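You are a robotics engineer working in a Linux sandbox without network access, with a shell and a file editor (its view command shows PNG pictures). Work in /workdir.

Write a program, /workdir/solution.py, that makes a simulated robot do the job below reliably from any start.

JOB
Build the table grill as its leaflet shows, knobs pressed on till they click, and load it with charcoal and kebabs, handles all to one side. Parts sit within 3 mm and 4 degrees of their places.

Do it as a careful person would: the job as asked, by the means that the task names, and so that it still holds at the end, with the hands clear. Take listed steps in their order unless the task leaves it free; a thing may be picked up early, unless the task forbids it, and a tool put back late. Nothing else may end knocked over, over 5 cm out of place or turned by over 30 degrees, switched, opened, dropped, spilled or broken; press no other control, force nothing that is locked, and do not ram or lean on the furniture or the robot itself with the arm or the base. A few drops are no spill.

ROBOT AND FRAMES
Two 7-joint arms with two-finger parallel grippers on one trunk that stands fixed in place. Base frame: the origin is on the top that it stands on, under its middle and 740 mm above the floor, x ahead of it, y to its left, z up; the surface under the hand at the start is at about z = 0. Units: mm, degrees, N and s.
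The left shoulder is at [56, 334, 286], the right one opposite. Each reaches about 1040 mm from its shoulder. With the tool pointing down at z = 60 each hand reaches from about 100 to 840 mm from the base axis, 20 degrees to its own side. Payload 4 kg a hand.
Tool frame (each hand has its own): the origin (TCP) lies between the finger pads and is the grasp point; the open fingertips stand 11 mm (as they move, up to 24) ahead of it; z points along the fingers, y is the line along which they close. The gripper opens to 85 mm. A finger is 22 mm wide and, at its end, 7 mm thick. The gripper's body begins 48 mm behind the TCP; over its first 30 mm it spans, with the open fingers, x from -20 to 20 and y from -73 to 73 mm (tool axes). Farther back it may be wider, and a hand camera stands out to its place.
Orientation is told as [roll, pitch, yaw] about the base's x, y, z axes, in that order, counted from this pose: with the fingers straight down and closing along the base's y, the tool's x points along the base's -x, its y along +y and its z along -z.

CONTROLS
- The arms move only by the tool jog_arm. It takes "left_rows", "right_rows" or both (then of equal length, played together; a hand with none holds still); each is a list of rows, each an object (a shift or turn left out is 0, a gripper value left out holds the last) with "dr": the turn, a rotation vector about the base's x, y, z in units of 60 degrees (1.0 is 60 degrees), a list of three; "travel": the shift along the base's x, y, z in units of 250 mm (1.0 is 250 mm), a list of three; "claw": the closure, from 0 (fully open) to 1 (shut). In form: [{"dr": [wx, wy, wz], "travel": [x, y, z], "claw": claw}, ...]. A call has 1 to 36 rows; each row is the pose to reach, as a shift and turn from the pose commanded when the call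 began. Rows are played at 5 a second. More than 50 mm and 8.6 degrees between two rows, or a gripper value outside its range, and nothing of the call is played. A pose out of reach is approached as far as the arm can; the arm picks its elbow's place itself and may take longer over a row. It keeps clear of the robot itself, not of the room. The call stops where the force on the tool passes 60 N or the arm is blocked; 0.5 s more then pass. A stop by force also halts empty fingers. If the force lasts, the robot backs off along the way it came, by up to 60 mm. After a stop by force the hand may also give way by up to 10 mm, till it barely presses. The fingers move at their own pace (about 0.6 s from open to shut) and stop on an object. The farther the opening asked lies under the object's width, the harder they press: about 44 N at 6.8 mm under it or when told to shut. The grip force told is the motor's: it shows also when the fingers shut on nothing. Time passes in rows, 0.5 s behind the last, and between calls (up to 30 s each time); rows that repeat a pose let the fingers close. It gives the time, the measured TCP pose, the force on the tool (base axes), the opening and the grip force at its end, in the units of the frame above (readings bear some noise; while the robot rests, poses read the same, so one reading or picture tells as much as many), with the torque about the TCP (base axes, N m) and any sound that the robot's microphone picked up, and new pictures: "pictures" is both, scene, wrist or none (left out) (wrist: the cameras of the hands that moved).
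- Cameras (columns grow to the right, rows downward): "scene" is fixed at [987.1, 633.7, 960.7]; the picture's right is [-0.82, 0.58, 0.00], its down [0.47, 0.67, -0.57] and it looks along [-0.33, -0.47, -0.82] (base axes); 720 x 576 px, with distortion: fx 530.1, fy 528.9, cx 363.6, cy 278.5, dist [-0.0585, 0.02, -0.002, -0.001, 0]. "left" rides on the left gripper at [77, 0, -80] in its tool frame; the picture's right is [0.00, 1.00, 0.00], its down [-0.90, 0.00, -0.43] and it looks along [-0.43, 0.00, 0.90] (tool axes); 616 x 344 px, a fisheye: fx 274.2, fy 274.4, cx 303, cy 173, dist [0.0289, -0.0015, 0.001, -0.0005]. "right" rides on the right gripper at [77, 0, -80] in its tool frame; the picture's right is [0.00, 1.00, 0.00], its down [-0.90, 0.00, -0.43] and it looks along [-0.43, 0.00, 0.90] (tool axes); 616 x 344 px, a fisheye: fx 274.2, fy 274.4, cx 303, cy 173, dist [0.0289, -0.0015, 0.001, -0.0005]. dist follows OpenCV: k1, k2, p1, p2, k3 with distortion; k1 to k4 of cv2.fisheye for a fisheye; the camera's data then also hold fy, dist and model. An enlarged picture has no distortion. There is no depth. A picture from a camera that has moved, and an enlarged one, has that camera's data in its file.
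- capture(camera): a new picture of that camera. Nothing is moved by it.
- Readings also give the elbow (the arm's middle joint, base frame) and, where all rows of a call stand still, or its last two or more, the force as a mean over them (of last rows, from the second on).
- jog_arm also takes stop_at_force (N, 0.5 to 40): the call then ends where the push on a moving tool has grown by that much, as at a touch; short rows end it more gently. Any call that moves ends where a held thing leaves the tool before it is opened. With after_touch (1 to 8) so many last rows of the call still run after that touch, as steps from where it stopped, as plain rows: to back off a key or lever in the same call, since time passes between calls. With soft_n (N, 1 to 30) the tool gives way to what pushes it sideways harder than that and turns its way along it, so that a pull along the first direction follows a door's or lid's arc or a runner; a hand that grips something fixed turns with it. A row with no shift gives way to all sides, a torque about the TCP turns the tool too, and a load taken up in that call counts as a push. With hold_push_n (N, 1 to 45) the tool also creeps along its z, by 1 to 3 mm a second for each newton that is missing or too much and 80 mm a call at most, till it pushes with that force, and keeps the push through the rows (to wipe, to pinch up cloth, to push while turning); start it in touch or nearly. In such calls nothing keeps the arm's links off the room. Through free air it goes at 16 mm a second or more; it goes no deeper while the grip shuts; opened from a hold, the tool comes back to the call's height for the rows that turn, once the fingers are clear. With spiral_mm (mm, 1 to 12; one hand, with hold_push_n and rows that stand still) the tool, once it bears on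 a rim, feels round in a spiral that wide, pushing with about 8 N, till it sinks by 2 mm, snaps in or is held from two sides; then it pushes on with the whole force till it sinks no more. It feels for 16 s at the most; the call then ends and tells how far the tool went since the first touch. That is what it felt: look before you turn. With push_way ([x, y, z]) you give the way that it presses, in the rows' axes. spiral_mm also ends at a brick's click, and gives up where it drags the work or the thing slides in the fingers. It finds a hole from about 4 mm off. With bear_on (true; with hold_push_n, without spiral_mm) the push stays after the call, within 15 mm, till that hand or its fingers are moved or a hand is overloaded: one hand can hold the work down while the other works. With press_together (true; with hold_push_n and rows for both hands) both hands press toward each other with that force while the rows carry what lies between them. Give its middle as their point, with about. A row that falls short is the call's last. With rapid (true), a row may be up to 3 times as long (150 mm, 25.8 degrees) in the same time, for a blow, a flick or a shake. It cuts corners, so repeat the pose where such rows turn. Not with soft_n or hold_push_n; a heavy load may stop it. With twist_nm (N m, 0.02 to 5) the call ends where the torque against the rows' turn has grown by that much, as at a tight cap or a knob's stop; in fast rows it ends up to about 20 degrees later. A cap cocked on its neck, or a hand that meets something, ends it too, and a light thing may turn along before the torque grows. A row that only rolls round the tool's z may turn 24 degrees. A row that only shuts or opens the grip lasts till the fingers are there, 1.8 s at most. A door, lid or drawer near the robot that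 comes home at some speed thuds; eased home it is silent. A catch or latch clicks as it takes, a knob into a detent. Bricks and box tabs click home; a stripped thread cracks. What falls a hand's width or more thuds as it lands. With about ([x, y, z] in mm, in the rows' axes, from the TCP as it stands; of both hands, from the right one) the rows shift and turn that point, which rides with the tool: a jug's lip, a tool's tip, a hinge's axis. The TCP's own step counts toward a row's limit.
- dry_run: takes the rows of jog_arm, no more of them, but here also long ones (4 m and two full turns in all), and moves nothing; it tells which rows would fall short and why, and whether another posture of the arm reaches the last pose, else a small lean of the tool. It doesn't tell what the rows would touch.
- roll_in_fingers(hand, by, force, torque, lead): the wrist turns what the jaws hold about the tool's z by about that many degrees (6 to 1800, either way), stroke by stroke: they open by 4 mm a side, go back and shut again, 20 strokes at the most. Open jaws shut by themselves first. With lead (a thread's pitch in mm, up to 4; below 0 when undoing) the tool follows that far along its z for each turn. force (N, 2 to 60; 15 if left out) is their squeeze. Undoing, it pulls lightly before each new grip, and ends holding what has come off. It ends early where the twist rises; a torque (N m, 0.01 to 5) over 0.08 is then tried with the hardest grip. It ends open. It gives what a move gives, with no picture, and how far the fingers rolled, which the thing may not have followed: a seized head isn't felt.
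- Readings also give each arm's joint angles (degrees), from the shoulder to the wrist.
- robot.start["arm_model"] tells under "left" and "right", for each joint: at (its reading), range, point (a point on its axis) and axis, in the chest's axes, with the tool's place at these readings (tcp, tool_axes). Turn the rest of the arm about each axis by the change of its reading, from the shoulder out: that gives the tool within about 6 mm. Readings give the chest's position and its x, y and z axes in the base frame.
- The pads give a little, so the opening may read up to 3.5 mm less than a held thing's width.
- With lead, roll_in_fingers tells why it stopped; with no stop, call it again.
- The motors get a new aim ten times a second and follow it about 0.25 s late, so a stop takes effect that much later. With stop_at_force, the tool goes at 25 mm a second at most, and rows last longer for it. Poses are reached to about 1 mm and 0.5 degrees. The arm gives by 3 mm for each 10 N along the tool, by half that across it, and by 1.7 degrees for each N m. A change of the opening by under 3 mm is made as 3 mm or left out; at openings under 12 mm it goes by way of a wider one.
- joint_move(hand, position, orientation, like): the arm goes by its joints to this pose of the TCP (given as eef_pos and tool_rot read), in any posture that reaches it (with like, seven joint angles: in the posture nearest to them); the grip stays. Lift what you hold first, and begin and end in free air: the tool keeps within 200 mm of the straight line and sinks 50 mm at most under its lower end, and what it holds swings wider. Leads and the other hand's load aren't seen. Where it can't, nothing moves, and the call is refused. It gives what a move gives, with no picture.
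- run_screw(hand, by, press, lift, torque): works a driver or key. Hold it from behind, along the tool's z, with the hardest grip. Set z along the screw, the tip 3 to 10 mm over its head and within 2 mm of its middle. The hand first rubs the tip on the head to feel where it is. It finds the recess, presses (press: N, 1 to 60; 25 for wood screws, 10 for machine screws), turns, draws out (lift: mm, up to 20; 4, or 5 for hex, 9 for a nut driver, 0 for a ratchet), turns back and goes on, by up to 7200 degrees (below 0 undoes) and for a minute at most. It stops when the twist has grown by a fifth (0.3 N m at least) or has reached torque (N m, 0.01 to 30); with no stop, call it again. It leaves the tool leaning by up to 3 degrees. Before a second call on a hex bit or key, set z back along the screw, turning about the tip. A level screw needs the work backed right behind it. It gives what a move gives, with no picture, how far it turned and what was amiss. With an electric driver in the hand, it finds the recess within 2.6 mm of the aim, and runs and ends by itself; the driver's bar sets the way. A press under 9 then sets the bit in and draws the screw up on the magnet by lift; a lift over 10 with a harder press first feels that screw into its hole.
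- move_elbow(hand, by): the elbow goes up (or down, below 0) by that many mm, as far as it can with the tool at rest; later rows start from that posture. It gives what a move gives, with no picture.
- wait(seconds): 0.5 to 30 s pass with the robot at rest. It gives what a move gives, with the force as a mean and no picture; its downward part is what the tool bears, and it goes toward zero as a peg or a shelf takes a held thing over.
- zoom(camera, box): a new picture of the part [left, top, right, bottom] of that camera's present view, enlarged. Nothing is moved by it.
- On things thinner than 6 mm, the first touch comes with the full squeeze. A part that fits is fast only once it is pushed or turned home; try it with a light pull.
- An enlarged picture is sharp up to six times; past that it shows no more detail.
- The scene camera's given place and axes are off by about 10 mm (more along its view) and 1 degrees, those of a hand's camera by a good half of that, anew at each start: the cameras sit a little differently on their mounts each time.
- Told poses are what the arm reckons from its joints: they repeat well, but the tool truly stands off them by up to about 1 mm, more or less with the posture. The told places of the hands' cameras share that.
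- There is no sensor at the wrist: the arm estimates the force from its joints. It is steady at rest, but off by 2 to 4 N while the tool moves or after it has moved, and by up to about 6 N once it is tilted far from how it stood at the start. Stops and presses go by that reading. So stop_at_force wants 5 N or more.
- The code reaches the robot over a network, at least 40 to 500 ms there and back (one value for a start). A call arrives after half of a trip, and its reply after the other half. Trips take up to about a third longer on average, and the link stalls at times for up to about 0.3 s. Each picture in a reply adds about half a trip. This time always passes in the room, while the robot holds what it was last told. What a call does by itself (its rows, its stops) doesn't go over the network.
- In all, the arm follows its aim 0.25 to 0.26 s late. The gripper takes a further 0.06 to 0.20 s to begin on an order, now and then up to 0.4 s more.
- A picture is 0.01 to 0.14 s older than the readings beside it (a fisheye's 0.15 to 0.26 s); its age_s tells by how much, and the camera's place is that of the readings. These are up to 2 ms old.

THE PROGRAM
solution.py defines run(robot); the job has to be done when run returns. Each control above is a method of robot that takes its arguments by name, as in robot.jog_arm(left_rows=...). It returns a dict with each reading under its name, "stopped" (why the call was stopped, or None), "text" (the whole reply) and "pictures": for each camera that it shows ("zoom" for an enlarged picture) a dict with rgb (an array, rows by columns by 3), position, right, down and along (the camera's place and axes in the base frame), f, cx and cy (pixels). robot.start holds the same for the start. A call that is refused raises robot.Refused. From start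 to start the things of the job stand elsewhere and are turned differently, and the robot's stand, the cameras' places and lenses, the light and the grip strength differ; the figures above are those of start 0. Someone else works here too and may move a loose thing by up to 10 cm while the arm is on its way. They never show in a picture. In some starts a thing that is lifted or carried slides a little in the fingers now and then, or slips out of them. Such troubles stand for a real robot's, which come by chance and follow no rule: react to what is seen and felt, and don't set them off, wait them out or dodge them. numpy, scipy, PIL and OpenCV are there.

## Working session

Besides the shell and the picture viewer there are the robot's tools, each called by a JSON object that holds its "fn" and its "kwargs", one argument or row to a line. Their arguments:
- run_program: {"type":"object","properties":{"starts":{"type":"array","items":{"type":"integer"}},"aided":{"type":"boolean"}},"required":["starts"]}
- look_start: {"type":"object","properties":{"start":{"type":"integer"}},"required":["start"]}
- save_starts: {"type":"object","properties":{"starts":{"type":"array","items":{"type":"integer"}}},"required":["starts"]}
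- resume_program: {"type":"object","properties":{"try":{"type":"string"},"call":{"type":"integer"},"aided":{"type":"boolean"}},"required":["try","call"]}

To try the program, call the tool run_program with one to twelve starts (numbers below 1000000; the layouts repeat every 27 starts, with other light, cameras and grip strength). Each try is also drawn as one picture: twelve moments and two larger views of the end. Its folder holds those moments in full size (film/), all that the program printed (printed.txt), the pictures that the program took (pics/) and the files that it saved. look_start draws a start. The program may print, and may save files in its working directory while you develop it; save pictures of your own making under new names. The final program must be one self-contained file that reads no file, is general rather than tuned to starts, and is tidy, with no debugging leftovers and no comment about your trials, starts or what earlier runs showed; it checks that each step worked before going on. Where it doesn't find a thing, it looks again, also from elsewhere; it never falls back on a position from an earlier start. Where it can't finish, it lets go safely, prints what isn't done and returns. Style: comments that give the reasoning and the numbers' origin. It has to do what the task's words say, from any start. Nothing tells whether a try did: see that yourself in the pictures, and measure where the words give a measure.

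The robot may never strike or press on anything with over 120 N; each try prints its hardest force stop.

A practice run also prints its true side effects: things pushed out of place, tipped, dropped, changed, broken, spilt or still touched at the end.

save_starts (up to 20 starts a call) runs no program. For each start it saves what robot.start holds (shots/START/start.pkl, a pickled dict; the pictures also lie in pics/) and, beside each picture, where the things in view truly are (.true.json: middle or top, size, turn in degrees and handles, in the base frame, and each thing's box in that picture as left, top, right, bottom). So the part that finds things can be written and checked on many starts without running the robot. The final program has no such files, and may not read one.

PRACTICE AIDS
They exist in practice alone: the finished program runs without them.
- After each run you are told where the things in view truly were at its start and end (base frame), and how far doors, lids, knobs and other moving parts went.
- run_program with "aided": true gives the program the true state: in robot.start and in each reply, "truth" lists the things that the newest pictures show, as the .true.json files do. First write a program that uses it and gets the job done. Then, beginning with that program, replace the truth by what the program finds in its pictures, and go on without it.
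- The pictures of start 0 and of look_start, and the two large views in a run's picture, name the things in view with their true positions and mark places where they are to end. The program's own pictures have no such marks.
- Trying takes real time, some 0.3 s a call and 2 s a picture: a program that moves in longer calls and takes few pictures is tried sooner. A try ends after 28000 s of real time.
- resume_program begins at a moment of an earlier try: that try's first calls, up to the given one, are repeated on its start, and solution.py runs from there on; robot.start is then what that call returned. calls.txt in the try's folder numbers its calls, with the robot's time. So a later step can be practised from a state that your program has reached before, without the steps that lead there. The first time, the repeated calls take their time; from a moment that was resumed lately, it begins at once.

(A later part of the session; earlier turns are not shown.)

```bash
cd /workdir && cat src/d_hand.py src/h_survey.py src/c_models.py
```

```text
# ----------------------------------------------------------------------------
# An arm with its gripper.
# ----------------------------------------------------------------------------
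def lean_and_yaw(T):
    """Split a tool's orientation into a turn about the vertical and a lean after it."""
    axis = np.cross(-UP, T[:3, 2])
    lean = unit(axis) * np.degrees(np.arctan2(np.linalg.norm(axis), -T[2, 2]))
    return lean, yaw_of(turn(*-lean) @ T @ DOWN)


def tool_at(point, yaw, lean=(0, 0, 0)):
    return shifted(turn(*lean) @ pose(yaw=yaw) @ DOWN, point)


def raised(T, by):
    return shifted(T, by * UP)


ROW_SHIFT, ROW_TURN = 47.0, 8.2  # a little under what one row may do


def straight(start, end, step=ROW_SHIFT):
    """Poses along a straight line, with the shortest turn."""
    shift, spin = end[:3, 3] - start[:3, 3], rotation_vector(end @ inverse(start))
    count = int(1 + max(np.linalg.norm(shift) / step, np.linalg.norm(spin) / ROW_TURN))
    return [from_axes(turn(*spin * k)[:3, :3] @ start[:3, :3], start[:3, 3] + shift * k)
            for k in np.linspace(0, 1, count + 1)[1:]]


class Joints:
    """The arm's seven joints. Between rows it takes the least joint motion that does the
    step, so where its elbow will go can be told in advance."""

    def __init__(self, model, chest):
        self.zero, self.points = np.radians(model["at"]), chest + model["point"]
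        self.axes = unit(np.array(model["axis"]))
        self.tool = from_axes(model["tool_axes"], chest + model["tcp"])

    def forward(self, angles):
        """The tool's pose, the Jacobian (in metres and radians) and the elbow."""
        T, points, axes = np.eye(4), [], []
        for point, axis, angle in zip(self.points, self.axes, angles - self.zero):
            points.append(apply(T, point))
            axes.append(T[:3, :3] @ axis)
            R = cv2.Rodrigues(axis * angle)[0]
            T = T @ from_axes(R, point - R @ point)
        T = T @ self.tool
        return T, np.c_[np.cross(axes, T[:3, 3] - points) / 1000, axes].T, points[3]

    def step(self, angles, goal):
        for _ in range(3):
            T, jacobian, _ = self.forward(angles)
            miss = np.r_[(goal - T)[:3, 3] / 1000, np.radians(rotation_vector(goal @ inverse(T)))]
            angles = angles + jacobian.T @ np.linalg.solve(jacobian @ jacobian.T + 1e-5 * np.eye(6), miss)
        return angles

    def elbows(self, angles, poses):
        return [self.forward(angles := self.step(angles, T))[2] for T in poses]

    def swung(self, angles, by):
        """The angles with the elbow swung by that many mm to the left, and the tool at rest."""
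        T, _, start = self.forward(angles)
        for _ in range(60):
            _, jacobian, elbow = self.forward(angles)
            if np.linalg.norm(elbow - start) >= abs(by):
                break
            idle = 0.05 * np.linalg.svd(jacobian)[2][-1]
            leftward = np.cross(UP, T[:3, 3] - self.points[1])
            angles = self.step(angles + idle * np.sign(by * (self.forward(angles + idle)[2] - elbow) @ leftward), T)
        return angles


class Hand:
    UPPER_ARM, FOREARM, WRIST_TO_TCP = 420.8, 314.3, 309.5  # from the arm model's joints
    SPAN = 718.0  # shoulder to wrist; the elbow is then still 25 degrees from straight
    BEND = 108.0  # the wrist's joint ends at 117
    LINK_RADIUS = 52.0

    def __init__(self, robot, side):
        self.robot, self.side, self.camera = robot, side, Camera(robot, side)
        model, chest = robot.start["arm_model"][side], np.array(robot.start["chest position"])
        self.shoulder = chest + [*model["point"][0][:2], model["point"][1][2]]
        self.roll_sense = -np.sign(np.dot(model["axis"][6], np.array(model["tool_axes"])[:, 2]))
        self.joints, self.bias = Joints(model, chest), np.zeros(3)
        self.load, self.hold = None, np.eye(4)  # the part in the fingers, and its pose in the tool
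        self.read(robot.start)
        self.refine(self.camera.lens)
        self.aim = self.pose  # the commanded pose, from which rows count

    def read(self, reply):
        def value(name):
            return np.array(reply[f"{self.side}_{name}"], float)

        axes = Rotation.from_euler("xyz", value("tool_rot"), degrees=True).as_matrix()
        self.pose = from_axes(axes, value("eef_pos") + self.bias) @ DOWN
        self.gap, self.force, self.elbow = float(value("finger_gap")), value("force"), value("elbow")
        self.angles = np.radians(value("joint angles"))
        self.roll = 180 + self.roll_sense * value("joint angles")[6]
        if self.load:
            self.load.pose = self.pose @ self.hold

    def refine(self, picture):
        """The camera's told place has finer digits than the tool's, so it refines that."""
        exact = picture.told @ inverse(MOUNT)
        self.bias += exact[:3, 3] - self.pose[:3, 3]
        self.pose = exact

    # --- posture ---
    def wrist(self, T):
        return T[:3, 3] - self.WRIST_TO_TCP * T[:3, 2]

    def span(self, T):
        return np.linalg.norm(self.wrist(T) - self.shoulder)

    def bearing(self, point):
        return np.degrees(np.arctan2(*(point - self.shoulder)[1::-1]))

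    def posture(self, T):
        """The elbow, the wrist's bend and its roll for a tool pose, with the elbow up.

        The roll runs from 0 to 360; the last joint's stops lie at its ends, where
        the hand's camera faces the shoulder."""
        wrist, span = self.wrist(T), self.span(T)
        line = unit(wrist - self.shoulder)
        along = min((self.UPPER_ARM ** 2 - self.FOREARM ** 2 + span ** 2) / (2 * span), self.UPPER_ARM)
        elbow = self.shoulder + along * line + np.sqrt(self.UPPER_ARM ** 2 - along ** 2) * unit(UP - line[2] * line)
        back = unit(elbow - wrist) @ T[:3, :3]
        return elbow, np.degrees(np.arccos(np.clip(-back[2], -1, 1))), np.degrees(np.arctan2(back[1], back[0])) % 360

    def strain(self, T):
        """0 for an easy pose, 1 at the edge of the arm's range, more beyond it."""
        _, bend, roll = self.posture(T)
        return max(0.0, 1 + (self.span(T) - self.SPAN) / 50, 1 + (bend - self.BEND) / 15,
                   1 + (abs(roll - 180) - 158) / 35)

    def links(self, T, elbow=None):
        """The axes of upper arm, forearm and wrist."""
        elbow = self.posture(T)[0] if elbow is None else elbow
        joints = [self.shoulder, elbow, self.wrist(T), apply(T, (0, 0, -190))]
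        return list(zip(joints, joints[1:]))

    def solids(self, T=None):
        """The arm as it stands, or as it would with its tool at T."""
        T, elbow = (self.pose, self.elbow) if T is None else (T, None)
        ball = self.LINK_RADIUS * lathe([(0.5, -1), (1.1, 0), (0.5, 1)], sides=8)
        links = Solids.of(np.r_[a + ball, b + ball] for a, b in self.links(T, elbow))
        return links + gripper(round(self.gap)).at(T)

    def sweep(self, start, end):
        """Poses from start to end, turning the way round that keeps the last joint off
        its stops, and drawn in toward the shoulder where the arm would be too short."""
        (lean_a, yaw_a), (lean_b, yaw_b) = lean_and_yaw(start), lean_and_yaw(end)
        roll_a, roll_b = self.posture(start)[2], self.posture(end)[2]
        if abs(roll_a - 180) > 160:  # this near the stops, only the joint tells which it is at
            roll_a = self.roll + wrap(roll_a - self.roll)
        about = roll_b - roll_a + self.bearing(self.wrist(end)) - self.bearing(self.wrist(start))
        yaw_b = yaw_a + about + wrap(yaw_b - yaw_a - about)
        count = int(1 + max(1.15 * apart(start, end)[0] / ROW_SHIFT,
                            np.hypot(yaw_b - yaw_a, np.linalg.norm(lean_b - lean_a)) / ROW_TURN))
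        a, b = np.r_[start[:3, 3], yaw_a, lean_a], np.r_[end[:3, 3], yaw_b, lean_b]
        return [self.drawn_in(tool_at(v[:3], v[3], v[4:])) for v in np.linspace(a, b, count + 1)[1:]]

    def drawn_in(self, T):
        out = self.wrist(T) - self.shoulder
        excess = np.linalg.norm(out[:2]) - np.sqrt(max((self.SPAN + 4) ** 2 - out[2] ** 2, 0))
        return shifted(T, -max(excess, 0) * unit(out * [1, 1, 0]))

    # --- motion ---
    def play(self, poses, gap=None, **options):
        """Go through the poses, with the fingers set to a gap. False if a call was stopped."""
        path = [self.aim]
        for T in poses:
            path += straight(path[-1], T)
        self.heard = ""
        for first in range(1, len(path), 36):
            part = path[first:first + 36]
            rows = [{"travel": ((T[:3, 3] - self.aim[:3, 3]) / 250).tolist(),
                     "dr": (rotation_vector(T @ inverse(self.aim)) / 60).tolist()} for T in part]
            if gap is not None:
                for row in rows:
                    row["claw"] = float(np.clip(1 - gap / FULL_GAP, 0, 1))
            reply = self.robot.jog_arm(**{self.side + "_rows": rows}, **options)
            self.read(reply)
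            self.heard += str(reply.get("heard", ""))
            self.stopped = reply["stopped"] or ("out of reach" in reply["text"] and "out of reach")
            if self.stopped:
                self.aim = self.pose  # a stop leaves the command where the tool is
                return False
            self.aim = part[-1]
        return True

    def travel(self, poses, gap=None):
        """Go through free air. The tool lands within about 0.5 mm of the command, so a
        part of what is left over is taken for a drift of the command's reckoning."""
        done = self.play([*poses, poses[-1]], gap)
        distance, angle = apart(self.pose, self.aim)
        share = 1.0 if distance > 2.5 or angle > 1.5 else 0.3
        self.aim = self.aim @ twist(share * difference(self.aim, self.pose))
        return done

    def set_gap(self, gap):
        self.play([self.aim] * 2, gap)

    def grips(self, width):
        """Whether the shut fingers are on something that wide; the pads give by up to 3.5 mm."""
        return max(width - 5, 1.0) < self.gap < width + 2.5

    def elbow_fault(self, angles, poses):
        """How badly the elbow would stray on a path: far from its highest place, for which
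        clearances are planned, or out past the right shoulder, where the room's wall is."""
        return max(max(np.linalg.norm(elbow - self.posture(T)[0]) - 130, 5 * (-335 - elbow[1]), 0)
                   for elbow, T in zip(self.joints.elbows(angles, poses), poses))

    def swing_elbow(self, poses):
        """Swing the elbow, with the tool at rest in free air, to where it suits a path best."""
        options = [self.joints.swung(self.angles, by) for by in (0, 40, -40, 80, -80, 120, -120, 170, -170)]
        best = min(options, key=lambda angles: self.elbow_fault(angles, poses[1:]))
        if best is not options[0]:
            orientation = Rotation.from_matrix((self.pose @ DOWN)[:3, :3]).as_euler("xyz", degrees=True)
            try:
                self.read(self.robot.joint_move(hand=self.side, position=(self.pose[:3, 3] - self.bias).tolist(),
                                                orientation=orientation.tolist(), like=np.degrees(best).tolist()))
                self.aim = self.pose
            except self.robot.Refused:
                self.read(self.robot.move_elbow(hand=self.side, by=100.0))


# ----------------------------------------------------------------------------
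# Looking the table over.
# ----------------------------------------------------------------------------
# The big and tall parts come first, as they hide the others.
COUNTS = {"long wall": 2, "short wall": 2, "grate": 1, "pan": 1, "kebab": 4, "briquette": 5, "knob": 4}
LIES_AT = {"long wall": 10.0, "short wall": 10.0, "kebab": 4.0}  # on the rack's board and the tray
# Each hand looks down on its half of the table from four spots, turning its camera as it goes.
VIEW_SPOTS = {"left": [(470, 400), (720, 400), (720, 150), (470, 150)],
              "right": [(470, -260), (720, -260), (720, -50), (470, -50)]}


def fit_shape(shape, T, pictures, screens, shift, angle):
    """The pose near T in which a shape fits the pictures, and that fit."""
    unknowns = Unknowns()
    move = unknowns.add(shift, angle)
    fit = Fit([seen_by(p, shape, lambda x: T @ move(x), screens) for p in pictures], unknowns.sigma)
    return T @ move(fit.x), fit


def best_pictures(pictures, part, screens, count=4):
    """The pictures that show most of a part, and largest."""
    points = apply(part.pose, part.shape.points[::max(1, len(part.shape.points) // 40)])

    def worth(picture):
        distance = np.linalg.norm(picture.pose[:3, 3] - part.pose[:3, 3])
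        return in_view(picture, points, screens).mean() ** 2 * picture.focal[0] / distance

    return sorted(pictures, key=worth)[-count:]


class Survey:
    def __init__(self, bench):
        self.bench, self.rounds, self.done = bench, 0, False

    def look_round(self):
        """Pictures of the whole table; each round takes them from other sides."""
        bench, pictures = self.bench, []
        for hand, sense in zip(bench.hands, (1, -1)):
            for k, spot in enumerate(VIEW_SPOTS[hand.side]):
                roll = 180 + sense * (-110, -40, 40, 110)[(k + self.rounds) % 4]
                aside = 30 * np.array([np.sin(2.4 * self.rounds), np.sin(1.3 * self.rounds)])
                bench.view(hand, np.array([*spot + aside, 20.0]), roll, 260)
                pictures.append(bench.picture(hand))
        self.rounds += 1
        return pictures

    def scene_picture(self):
        self.bench.park(*self.bench.hands)
        return self.bench.picture(None, box(*REACHED_AREA.T, (0, 260)))

    def find(self, kind, count, pictures, least=0.45):
        """Add up to count parts of a kind to the bench, besides those that it knows."""
        bench, look, screens = self.bench, LOOKS[kind], self.bench.screens()
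        view = TopView(pictures, screens, REACHED_AREA, look.height, look.tone)
        rated = []
        for x, y, yaw, score in view.best_places(look, 3 * count + 5):
            for way in (0, 180) if kind == "kebab" else (0,):
                part = Part(kind, pose(x, y, LIES_AT.get(kind, 0), yaw + way))
                if score > 0.25 and not any(map(part.overlaps, bench.parts)):
                    spin = 0 if kind == "knob" else np.degrees(3 / look.half[0])
                    part.pose, fit = fit_shape(part.shape, part.pose, best_pictures(pictures, part, screens),
                                               screens, (3, 3, 0), (0, 0, spin))
                    part.rating = score, fit.support
                    rated.append((np.sqrt(score) * fit.support, part))
        self.rated = rated
        for rating, part in sorted(rated, key=lambda r: -r[0]):
            if count and rating > least and not any(map(part.overlaps, bench.parts)):
                bench.parts.append(part)
                count -= 1

    def find_leaflet(self, overviews, pictures):
        """The leaflet faces away from the robot, somewhere on the table's near half. The scene
        camera proposes its place; its printed lines can mislead one camera, but not all."""
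        shape, screens, rated = SHAPES["leaflet"], self.bench.screens(), []
        for x, y in itertools.product((310, 390), range(-200, 401, 60)):
            T, _ = fit_shape(shape, pose(x, y), overviews, screens, (35, 30, 0), (0, 0, 8))
            if all(apart(T, r[2])[0] > 10 for r in rated):
                T, fit = fit_shape(shape, T, overviews + pictures, screens, (8, 8, 0), (0, 0, 1.5))
                rated.append((fit.support * fit.count, fit.support, T))
        _, support, T = max(rated, key=lambda r: r[0])
        self.rated = rated
        if support > 0.4:
            self.bench.parts.append(Part("leaflet", T))

    def calibrate(self):
        """Calibrate all cameras on the frame. Returns the wide pictures taken on the way."""
        bench, frame, wide = self.bench, self.bench.frame, []
        for hand in bench.hands[::-1]:
            close = []
            for roll in (55, 140, 220, 305)[::1 if hand.roll < 180 else -1]:
                bench.view(hand, apply(frame.pose, (0, 0, 40)), roll, 240)
                close.append(bench.picture(hand, frame.corners()))
                wide.append(bench.picture(hand))
            of_pads = bench.picture(hand, apply(hand.pose, OPEN_PADS.corners))
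            frame.pose, fit = calibrate_hand(hand.camera, of_pads, close, frame.pose)
            if min(s.hits.mean() for s in fit.sights) < 0.65:
                raise Trouble(f"the {hand.side} camera doesn't see the frame alike from all sides")
        bench.park(*bench.hands)
        fit = calibrate_scene(bench.scene, [bench.picture(), bench.picture(None, frame.corners())], frame.pose)
        if fit.support < 0.5:
            raise Trouble("the scene camera doesn't see the frame where the hands do")
        return wide

    def first_look(self):
        bench = self.bench
        bench.parts = []
        pictures = self.look_round()
        for hand in bench.hands:
            align_with_pads(hand.camera, [p for p in pictures if p.camera is hand.camera])
        self.find("frame", 1, pictures, least=0.3)  # the cameras' angles aren't calibrated yet
        if not bench.parts:
            raise Trouble("the frame isn't to be seen")
        pictures += self.calibrate() + [self.scene_picture()]
        self.find_leaflet([bench.scene.lens, bench.picture()], pictures)
        if not bench.all("leaflet"):
            raise Trouble("the leaflet isn't to be seen")
        self.find_loose(pictures)
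        self.done = True

    def find_loose(self, pictures):
        """Forget where the loose parts were, and find them anew."""
        bench = self.bench
        bench.parts = [p for p in bench.parts if p.kind not in COUNTS or p.seat is not None]
        for kind, count in COUNTS.items():
            if count > len(bench.all(kind)):
                self.find(kind, count - len(bench.all(kind)), pictures)
        self.find_holders()

    def find_holders(self):
        """A full rack or tray lies centred under its four parts."""
        for holder, kinds in (("rack", ("long wall", "short wall")), ("tray", ("kebab",))):
            parts = [p for p in self.bench.parts if p.kind in kinds and p.seat is None]
            if len(parts) == 4:
                x, y, _ = np.mean([p.corners() for p in parts], (0, 1))
                self.bench.holders[holder] = Part(holder, pose(x, y, 0, yaw_of(parts[0].pose)))

    def look_again(self):
        self.find_loose(self.look_round() + [self.scene_picture()])


# ----------------------------------------------------------------------------
# The parts, as measured in enlarged pictures. A part's frame has its origin
# under its middle, x along its length and z up.
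# ----------------------------------------------------------------------------
def four_ways(*solids):
    return [s * [sx, sy, 1] for s in solids for sx in (-1, 1) for sy in (-1, 1)]


def rim(half_length, half_width, thick, zs):
    long = box((-half_length, half_length), (half_width - thick, half_width), zs)
    short = box((half_length - thick, half_length), (-half_width, half_width), zs)
    return [long, long * [1, -1, 1], short, short * [-1, 1, 1]]


def rounded_box(xs, ys, zs, bevel):
    spans = np.array([xs, ys, zs], float)
    return np.vstack([box(*(spans + np.outer(np.arange(3) != k, [bevel, -bevel]))) for k in range(3)])


def prism(outline, axis, ends):
    """An outline in the plane across an axis, drawn out along that axis."""
    return np.vstack([np.insert(np.array(outline, float), axis, e, 1) for e in ends])


PLATE_TOP, POST_TOP, PIN_TOP = 18.0, 109.0, 120.0
PIN_X, PIN_Y = 125.0, 65.0  # the walls' middle planes cross at the pins
WALL_HEIGHT, NOTCH_DEPTH, NOTCHES = 90.0, 12.0, (-75.0, -25.0, 25.0, 75.0)


def frame_shape():
    parts = [box((119, 132), (59, 72), (PLATE_TOP, POST_TOP)),
             lathe([(3, POST_TOP), (3, PIN_TOP - 1), (2, PIN_TOP)], (PIN_X, PIN_Y), 20)]
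    for side in (-1, 1):
        # A slot is 4.3 mm wide, with a mouth of 8.5 mm, between cheeks 8 mm long.
        cheek = np.array([(6, PLATE_TOP), (2.15, PLATE_TOP), (2.15, POST_TOP - 2),
                          (4.25, POST_TOP), (6, POST_TOP)]) * [side, 1]
        parts += [prism(cheek + [PIN_Y, 0], 0, (111, 119)), prism(cheek + [PIN_X, 0], 1, (51, 59))]
    rails = [box((-80.5, 80.5), (50.4, 53.4), (PLATE_TOP, 21)),
             box((114.2, 117.2), (-30.3, 30.3), (PLATE_TOP, 21))]
    plate = box((-137, 137), (-77, 77), (16, PLATE_TOP))
    return Shape([plate, *rails, *(r * [-1, -1, 1] for r in rails), *four_ways(*parts)])


def off_corners(points, _):
    """The corners of pan and grate are round, unlike the boxes that stand for them."""
    return (np.abs(points[:, 0]) < 105) | (np.abs(points[:, 1]) < 41)


def wall_shape(length, notches):
    """A plate 3 mm thick; a notch is 16 mm wide at its top and 6 mm at its foot."""
    half, low = length / 2, WALL_HEIGHT - NOTCH_DEPTH if notches else WALL_HEIGHT
    outlines = [[(-half, 0), (half, 0), (half, low), (-half, low)]]
    if notches:
        lefts = [(-half, -half)] + [(n + 3, n + 8) for n in notches]
        rights = [(n - 3, n - 8) for n in notches] + [(half, half)]
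        outlines += [[(a, low), (b, WALL_HEIGHT), (d, WALL_HEIGHT), (c, low)]
                     for (a, b), (c, d) in zip(lefts, rights)]
    return Shape([prism(o, 1, (-1.5, 1.5)) for o in outlines], 1.5,
                 lambda p, t: (np.abs(t[:, 1]) > 0.5) | (np.round(p @ [1, 0, 1] / 1.5) % 2 == 0))


def kebab_shape():
    """The handle is at +x; the meat is centred on the origin, the skewer 12 mm up."""
    profile = [(4, -49.5), (9.8, -44), (12.2, -37.5), (12.2, 37.5), (9.8, 44), (4, 49.5)]
    shape = Shape([rounded_box((79, 126.5), (-7, 7), (6, 18), 1.2),
                   box((-87.5, 79), (-1.5, 1.5), (11.2, 12.8)),
                   lathe(profile)[:, [2, 0, 1]] + [0, 0, 12]], 3.0)
    shape.creased[:] = False  # all is rounded or thin, so only outlines show
    return shape


HEXAGON = [(16.5 * np.cos(a), 14.3 + 16.5 * np.sin(a)) for a in np.radians(range(0, 360, 60))]
SHAPES = {
    "frame": frame_shape(),
    "pan": Shape(rim(112, 48, 1.6, (0, 20)) + [box((-112, 112), (-48, 48), (0, 1.6))], keep=off_corners),
    "grate": Shape(rim(112, 48, 3, (6, 26)) + [box((-112, 112), (-48, 48), (6, 10.5))], keep=off_corners),
    "long wall": wall_shape(235, NOTCHES),
    "short wall": wall_shape(116, ()),
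    "knob": Shape([lathe([(12.5, 0), (12.5, 16.15), (10.65, 18)], sides=32)]),
    "briquette": Shape([prism(HEXAGON, 0, (-27, 27))], 2.0),
    "kebab": kebab_shape(),
    "rack": Shape([box((-85, 85), (-83, 83), (0, 10)), box((-60, 60), (-72, 72), (10, 24))], 20.0),
    "tray": Shape(rim(115, 115, 5, (0, 10)) + [box((-115, 115), (-115, 115), (0, 3))], 20.0),
    # An A3 sheet leans at 60 degrees on a wedge. Its origin is the middle of its foot.
    "leaflet": Shape([prism([(0, 0), (-148.5, 257), (-148.5, 0)], 1, (-210, 210))], 8.0,
                     lambda p, t: p @ [257, 0, 148.5] > -100),
}

# ----------------------------------------------------------------------------
# The gripper, in the tool's frame.
# ----------------------------------------------------------------------------
DOWN = np.diag([-1.0, 1.0, -1.0, 1.0])  # the tool at roll, pitch and yaw 0
FULL_GAP, PAD_THICK, PAD_HALF = 85.0, 6.6, 11.0
# The hand camera as drawn: at [77, 0, -80], leaning 25.5 degrees toward the fingers.
MOUNT = pose(77, 0, -80) @ turn(y=-25.5) @ turn(z=90)


def tips_ahead(gap):
    """How far the fingertips stand ahead of the TCP; they swing out as they close."""
    return np.interp(gap, (0, 17, 34, 47, 59, 72, 85), (24.2, 24.2, 23.5, 21.9, 19.6, 16.1, 11.4))


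def pads(gap):
    tip, r = tips_ahead(gap), 4.9
    arc = [(PAD_HALF - r + r * np.cos(a), tip - r + r * np.sin(a)) for a in np.radians(range(0, 91, 15))]
    outline = [(s * x, z) for x, z in arc + [(PAD_HALF, tip - 37.2)] for s in (-1, 1)]
    return [prism(outline, 1, (s * gap / 2, s * (gap / 2 + PAD_THICK))) for s in (-1, 1)]


@functools.lru_cache(maxsize=None)
def gripper(gap):
    """The gripper's envelope at a whole number of mm of opening, from side views of it."""
    tip, half = tips_ahead(gap), gap / 2
    knuckle_y = np.interp(gap, (0, 25, 58, 85), (61, 64, 69, 73))
    knuckle_z = np.interp(gap, (0, 25, 58, 85), (-61, -68, -76, -85))
    finger = [box((-8, 8), (half + PAD_THICK, half + 12), (tip - 38, tip - 6)),
              prism([(half + 2, tip - 37), (half + 18, tip - 37), (half + 31, tip - 46),
                     (knuckle_y, knuckle_z), (knuckle_y - 5, knuckle_z - 8), (42, -90), (8, -80)], 0, (-19.5, 19.5))]
    body = [box((-19, 19), (-42, 42), (-100, -48)), lathe([(40, -150), (40, -98)], sides=8),
            box((-55, -33), (-17, 17), (-119, -81)), box((35, 80), (-47, 47), (-165, -135))]
    return Shape(pads(gap) + finger + [f * [1, -1, 1] for f in finger] + body, 6.0)


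# The hand camera's own housing can touch things, but never stands in its view.
CAMERA_HOUSING = Shape([box((62, 98), (-15, 15), (-115, -76))], 6.0)
```

```bash
cd /workdir && cat src/a_geometry.py src/b_vision.py
```

```text
import copy
import functools
import itertools

import cv2
import numpy as np
from scipy.spatial import ConvexHull
from scipy.spatial.transform import Rotation

# ----------------------------------------------------------------------------
# Poses are 4 x 4 matrices; lengths are in mm and angles in degrees.
# ----------------------------------------------------------------------------
UP = np.array([0.0, 0.0, 1.0])


def pose(x=0.0, y=0.0, z=0.0, yaw=0.0):
    c, s = np.cos(np.radians(yaw)), np.sin(np.radians(yaw))
    return np.array([[c, -s, 0, x], [s, c, 0, y], [0, 0, 1, z], [0, 0, 0, 1.0]])


def from_axes(axes, origin=(0, 0, 0)):
    T = np.eye(4)
    T[:3, :3], T[:3, 3] = axes, origin
    return T


def twist(v):
    """The pose of a shift v[:3] and a rotation vector v[3:]."""
    return from_axes(cv2.Rodrigues(np.radians(np.array(v[3:6], float)))[0], v[:3])


def turn(x=0.0, y=0.0, z=0.0):
    return twist([0, 0, 0, x, y, z])


inverse = np.linalg.inv  # a mere transpose would let rounding errors grow with each update


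def apply(T, points):
    return np.asarray(points, float) @ T[:3, :3].T + T[:3, 3]


def shifted(T, by):
    return pose(*by) @ T


def rotation_vector(R):
    return Rotation.from_matrix(R[:3, :3]).as_rotvec(degrees=True)


def yaw_of(T):
    return np.degrees(np.arctan2(T[1, 0], T[0, 0]))


def tilt_of(T):
    return np.degrees(np.arccos(np.clip(abs(T[2, 2]), 0, 1)))


def wrap(angle, period=360.0):
    return (angle + period / 2) % period - period / 2


def unit(v):
    return v / np.maximum(np.linalg.norm(v, axis=-1, keepdims=True), 1e-9)


def difference(A, B):
    """The twist, in A's own axes, that leads from pose A to pose B."""
    D = inverse(A) @ B
    return np.r_[D[:3, 3], rotation_vector(D)]


def apart(A, B):
    """Distance and angle between two poses."""
    return np.linalg.norm(A[:3, 3] - B[:3, 3]), np.linalg.norm(rotation_vector(A @ inverse(B)))


# ----------------------------------------------------------------------------
# Shapes are unions of convex solids, each given by its corner points.
# ----------------------------------------------------------------------------
def box(xs, ys, zs):
    return np.array(list(itertools.product(xs, ys, zs)), float)


def lathe(profile, centre=(0, 0), sides=24):
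    """A solid of revolution about z, from (radius, z) pairs."""
    a = np.linspace(0, 2 * np.pi, sides, endpoint=False)
    return np.array([(centre[0] + r * np.cos(t), centre[1] + r * np.sin(t), z)
                     for r, z in profile for t in a])


def bounding_box(corners):
    return box(*zip(corners.min(0), corners.max(0)))


class Solids:
    """Convex solids for line-of-sight and clearance tests. Each is a stack of
    half-spaces, with a ball round it that spares most points the full test."""

    def __init__(self, parts=()):
        self.parts = list(parts)

    @staticmethod
    def of(solids):
        parts = []
        for corners in solids:
            middle = (corners.min(0) + corners.max(0)) / 2
            planes = np.unique(ConvexHull(corners).equations.round(6), axis=0)
            parts.append((planes, middle, np.linalg.norm(corners - middle, axis=1).max()))
        return Solids(parts)

    def at(self, T):
        back = inverse(T)
        return Solids((planes @ back, apply(T, middle), radius) for planes, middle, radius in self.parts)

    def grown(self, by):
        return Solids((planes - [0, 0, 0, by], middle, radius + 2 * by) for planes, middle, radius in self.parts)

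    def __add__(self, other):
        return Solids(self.parts + other.parts)

    def hide(self, points, eye):
        """Which points have a solid between them and the eye."""
        hidden = np.zeros(len(points), bool)
        lengths, rays = np.linalg.norm(eye - points, axis=1), unit(eye - points)
        for planes, middle, radius in self.parts:
            away = eye - middle
            near = np.flatnonzero((rays @ away) ** 2 > away @ away - radius ** 2)
            if len(near):
                height = points[near] @ planes[:, :3].T + planes[:, 3] + 0.02
                slope = rays[near] @ planes[:, :3].T
                t = -height / np.where(np.abs(slope) < 1e-9, 1e-9, slope)
                enter = np.where(slope < -1e-9, t, -np.inf).max(1)
                leave = np.where(slope >= -1e-9, t, np.inf).min(1)
                # A ray begins 0.3 mm off its point, so that a face doesn't hide its own edge.
                hidden[near] |= np.maximum(enter, 0.3) < np.minimum(leave, lengths[near])
        return hidden

    def distance(self, points, most=60.0):
        """A lower bound of each point's distance from the solids; negative inside."""
        best = np.full(len(points), most)
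        low, high = points.min(0), points.max(0)
        for planes, middle, radius in self.parts:
            if np.linalg.norm(middle - np.clip(middle, low, high)) < radius + most:
                best = np.minimum(best, (planes[:, :3] @ points.T + planes[:, 3:]).max(0))
        return best


class Shape(Solids):
    """Solids with sample points along their edges, as a camera would see them."""

    def __init__(self, solids, step=4.0, keep=None):
        super().__init__(Solids.of(solids).parts)
        self.corners = np.vstack(solids)
        boxes = [bounding_box(s) if len(s) > 8 else s for s in solids]  # for quick tests of clearance
        self.bulk, self.bulk_corners = Solids.of(boxes), np.vstack(boxes)
        rows = []
        for i, corners in enumerate(solids):
            edges = np.array(list(self._edge_samples(ConvexHull(corners), step)))
            others = Solids(self.parts[:i] + self.parts[i + 1:])
            rows.append(edges[others.distance(edges[:, 0]) > 0.05])  # seams don't show
        rows = np.vstack(rows)
        if keep is not None:
            rows = rows[keep(rows[:, 0], rows[:, 1])]
        self.points, self.tangents, self.face_a, self.face_b = rows.transpose(1, 0, 2)
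        # Facets of a round surface meet at under 20 degrees and show only in outline.
        self.creased = np.sum(self.face_a * self.face_b, 1) < np.cos(np.radians(20))

    @staticmethod
    def _edge_samples(hull, step):
        for a, neighbours in enumerate(hull.neighbors):
            for k, b in enumerate(neighbours):
                na, nb = hull.equations[a, :3], hull.equations[b, :3]
                if a < b and na @ nb < 0.9999:
                    p, q = hull.points[np.delete(hull.simplices[a], k)]
                    n = max(1, int(np.linalg.norm(q - p) / step))
                    for t in (np.arange(n) + 0.5) / n:
                        yield p + t * (q - p), unit(q - p), na, nb

    def above(self, height):
        """The same shape with only its edges above a height."""
        top, rows = copy.copy(self), self.points[:, 2] > height
        for name in ("points", "tangents", "face_a", "face_b", "creased"):
            setattr(top, name, getattr(self, name)[rows])
        return top

    def edges_from(self, eye):
        """Indices of the edge samples in view of the eye, and which of them are outline."""
        rays = eye - self.points
        a, b = np.sum(rays * self.face_a, 1) > 0, np.sum(rays * self.face_b, 1) > 0
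        seen = np.flatnonzero((a != b) | (a & b & self.creased))
        seen = seen[~self.hide(self.points[seen], eye)]
        return seen, (a != b)[seen]


# ----------------------------------------------------------------------------
# Pictures, and the fit of a shape's edges to them.
# ----------------------------------------------------------------------------
class Picture:
    """A picture, the camera that took it, and the robot's solids at that moment.

    A camera's frame has x to the right, y down and z along the view."""

    def __init__(self, data, camera, robot=Solids()):
        self.smooth = cv2.GaussianBlur(np.asarray(data["rgb"], np.float32), (0, 0), 0.8)
        self.size = np.array(self.smooth.shape[1::-1])
        self.focal = np.array([data["f"], data.get("fy", data["f"])])
        self.centre = np.array([data["cx"], data["cy"]])
        self.model, self.dist = data.get("model"), data.get("dist")
        self.told = from_axes(np.c_[data["right"], data["down"], data["along"]], data["position"])
        self.camera, self.robot = camera, robot

    @property
    def pose(self):
        return self.told @ self.camera.correction

    def pixels(self, local):
        """Pixels of points given in the camera's frame (OpenCV's lens models)."""
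        xy = local[..., :2] / np.maximum(local[..., 2:], 1e-3)
        r2 = np.maximum(np.sum(xy * xy, -1, keepdims=True), 1e-12)
        k = self.dist
        if self.model == "fisheye":
            t = np.arctan(np.sqrt(r2))
            xy = xy * t * np.polyval([*k[::-1], 1], t * t) / np.sqrt(r2)
        elif self.model == "radial":
            r2 = np.minimum(r2, 4)
            xy = (xy * np.polyval([k[4], k[1], k[0], 1], r2) + r2 * [k[3], k[2]]
                  + 2 * xy * (xy @ [k[3], k[2]])[..., None])
        return self.centre + self.focal * xy

    def project(self, points):
        return self.pixels(apply(inverse(self.pose), points))

    def holds(self, pixels, margin=0):
        return np.all((pixels >= margin) & (pixels <= self.size - 1 - margin), -1)

    def sample(self, pixels, image=None):
        pixels = pixels.astype(np.float32)
        return cv2.remap(self.smooth if image is None else image, pixels[..., 0], pixels[..., 1],
                         cv2.INTER_LINEAR, borderMode=cv2.BORDER_REPLICATE)

    def edge_strength(self, pixels, normals, reach):
        """Colour change across each edge sample, from -reach to reach pixels.

        It is taken relative to the brightness there, so that it is alike in dim
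        and bright light and on black parts."""
        across = np.arange(-reach - 1, reach + 2)[None, :, None] * normals[:, None]
        along = normals[:, None, ::-1] * [1, -1]
        strip = sum(self.sample(pixels[:, None] + across + s * along) for s in (-2, 0, 2)) / 3
        change = np.sqrt(np.mean((strip[:, 2:] - strip[:, :-2]) ** 2, -1))
        return change / (np.maximum(strip[:, 2:], strip[:, :-2]).mean(-1) + 40)


class Sight:
    """One shape in one picture. place(x) is its pose in the camera's frame for the
    unknowns x; screens are solids in that frame which may hide it."""

    FAINT, CLEAR = 0.03, 0.14  # edge strengths: the picture's grain, and a sure edge

    def __init__(self, picture, shape, place, screens=Solids()):
        self.picture, self.shape, self.place, self.screens = picture, shape, place, screens

    def measure(self, x, sigma, most_reach):
        """Look across the edges as placed by x, as far as the spread sigma of x asks for."""
        picture, T = self.picture, self.place(x)
        seen, outline = self.shape.edges_from(inverse(T)[:3, 3])
        points = self.shape.points[seen]
        local = apply(T, points)
        pixels = picture.pixels(local)
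        ahead = picture.pixels(apply(T, points + self.shape.tangents[seen])) - pixels
        # An edge seen end-on has no direction in the picture.
        foreshortening = np.linalg.norm(ahead, axis=1) * np.abs(local[:, 2]) / picture.focal[0]
        ok = picture.holds(pixels, 4) & (local[:, 2] > 20) & (foreshortening > 0.15)
        ok &= ~self.screens.hide(local, np.zeros(3))
        self.index, self.outline, self.pixels = seen[ok], outline[ok], pixels[ok]
        if not ok.any():
            return False
        points, self.normals = points[ok], unit(ahead[ok])[:, ::-1] * [1, -1]
        # The shapes are good to about 0.5 mm, and an edge is found to about a pixel.
        self.tolerance = np.hypot(1.3, 0.5 * picture.focal[0] / local[ok, 2:])
        self.slopes = np.zeros((len(points), len(x)))
        for k in np.flatnonzero(sigma):
            moved = self.place(x + 0.01 * np.eye(len(x))[k])
            if not np.array_equal(moved, T):
                step = picture.pixels(apply(moved, points)) - self.pixels
                self.slopes[:, k] = np.sum(step * self.normals, 1) / 0.01
        self.spread = np.percentile(np.linalg.norm(self.slopes * sigma, axis=1), 80)
        self.reach = int(np.clip(2.5 * self.spread, 5, most_reach))
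        s = picture.edge_strength(self.pixels, self.normals, self.reach + 1)
        left, mid, right = s[:, :-2], s[:, 1:-1], s[:, 2:]
        # Peaks of the strength, placed between pixels by a parabola. A faint peak
        # beside a strong one is mostly the ringing of the camera's sharpening.
        beside = cv2.dilate(s, np.ones((1, 9), np.uint8))[:, 1:-1]
        peak = (mid >= left) & (mid > right) & (mid > 0.25 * beside)
        self.peaks = peak * np.clip((mid - self.FAINT) / (self.CLEAR - self.FAINT), 0, 1) ** 0.5
        self.offsets = np.arange(-self.reach, self.reach + 1) + np.clip(
            0.5 * (right - left) / np.maximum(2 * mid - left - right, 1e-6), -0.5, 0.5)
        return True

    def score(self, steps, width):
        """How many samples would lie on a peak, for each of many steps of the unknowns."""
        o = np.arange(-self.reach, self.reach + 1)
        near = np.exp(-0.5 * ((o[:, None] - o[None]) / width) ** 2).astype(np.float32)
        table = np.minimum(self.peaks.astype(np.float32) @ near, 1)
        table = np.pad(table - table.mean(1, keepdims=True), ((0, 0), (1, 1)))
        column = np.clip(np.rint(steps @ self.slopes.T) + self.reach + 1, 0, table.shape[1] - 1)
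        return table[np.arange(len(table)), column.astype(int)].sum(1)

    def match(self, step, width):
        """Each sample's offset to the peaks near it after a step, and the weight of that."""
        miss = self.offsets - (self.slopes @ step)[:, None]
        near = self.peaks * np.exp(-0.5 * (miss / width) ** 2)
        total = near.sum(1)
        return (near * miss).sum(1) / (total + 1e-9), np.minimum(total, 1)


class Unknowns:
    """Pose corrections that are fitted together. Each is a twist with a prior spread."""

    def __init__(self):
        self.sigma = []

    def add(self, shift, angle):
        part = slice(len(self.sigma), len(self.sigma) + 6)
        self.sigma += [*np.broadcast_to(shift, 3), *np.broadcast_to(angle, 3)]
        return lambda x: twist(x[part])


class Fit:
    """The unknowns x, each with a prior spread sigma about 0, that lay the sights' edges
    on the pictures. A random search over the prior comes first, so that a parallel edge
    near by doesn't trap the least squares that follow."""

    def __init__(self, sights, sigma, tries=1500, most_reach=60):
        self.sigma = sigma = np.array(sigma, float)
        self.x, self.support, self.count = np.zeros(len(sigma)), 0.0, 0
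        self.covariance = np.diag(sigma ** 2)
        rng = np.random.default_rng(0)
        self.sights = [s for s in sights if s.measure(self.x, sigma, most_reach)]
        if not self.sights:
            return
        widths = [np.clip(s.spread / 5, 1.5, 8) for s in self.sights]
        steps = rng.normal(size=(tries, len(sigma))) * sigma * rng.uniform(0.2, 1.2, (tries, 1))
        steps[0] = 0
        scores = sum(s.score(steps, w) for s, w in zip(self.sights, widths))
        results = [self._settle(steps[k], widths) for k in np.argsort(-scores)[:6]]
        self.x = max(results, key=lambda r: r[1])[0]
        for width in (2.0, 1.2):
            self.sights = [s for s in sights if s.measure(self.x, sigma, 6)]
            if not self.sights:
                return
            step, _, self.covariance = self._settle(0 * self.x, [width] * len(self.sights))
            self.x = self.x + step
        for sight in self.sights:
            sight.hits = sight.match(step, sight.tolerance)[1] > 0.25
        self.count = sum(s.outline.sum() for s in self.sights)
        self.support = self.support_of(self.sights)

    def support_of(self, sights):
        """The share of these sights' outline samples that lie on an edge."""
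        hits = [s.hits[s.outline] for s in sights if s in self.sights]
        return sum(h.sum() for h in hits) / max(sum(map(len, hits)), 1)

    def support_across(self):
        """The same for the edges that run across a shape. They alone tell where it is lengthwise."""
        hits = [s.hits[np.abs(s.shape.tangents[s.index, 0]) < 0.5] for s in self.sights]
        return (sum(h.sum() for h in hits) + 3) / (sum(map(len, hits)) + 3)  # a few prove nothing

    def _settle(self, step, widths):
        free = self.sigma > 0
        prior = np.diag(self.sigma[free] ** -2.0)
        step = step.copy()
        for shrink in (1.5, 1, 1, 0.7, 0.5, 0.35, 0.25, 0.25):
            H, g, score = prior.copy(), -prior @ (self.x + step)[free], 0.0
            for sight, width in zip(self.sights, widths):
                width = max(1.0, width * shrink)
                miss, weight = sight.match(step, width)
                J = sight.slopes[:, free]
                # Neighbouring samples err alike, so each counts as good to 2 widths only.
                H += J.T @ (J * weight[:, None]) / (2 * width) ** 2
                g += J.T @ (weight * miss) / (2 * width) ** 2
                score += weight.sum()
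            step[free] += np.linalg.solve(H, g)
        covariance = np.zeros((len(step), len(step)))
        covariance[np.ix_(free, free)] = np.linalg.inv(H)
        return step, score, covariance


class Camera:
    """One of the robot's cameras, with the correction of its told pose."""

    def __init__(self, robot, name):
        self.robot, self.name, self.correction = robot, name, np.eye(4)
        self.lens = Picture(robot.start["pictures"][name], self)

    def take(self, told, points=None):
        """The whole view, or an enlargement of the points if they are in it."""
        if points is not None:
            local = apply(inverse(told @ self.correction), points)
            pixels = self.lens.pixels(local)
            low = np.clip(pixels.min(0) - 8, 0, self.lens.size)
            high = np.clip(pixels.max(0) + 8, 0, self.lens.size)
            if (high - low).min() > 8:
                reply = self.robot.zoom(camera=self.name, box=[*map(float, low), *map(float, high)])
                return Picture(reply["pictures"]["zoom"], self)
        return Picture(self.robot.capture(camera=self.name)["pictures"][self.name], self)
```

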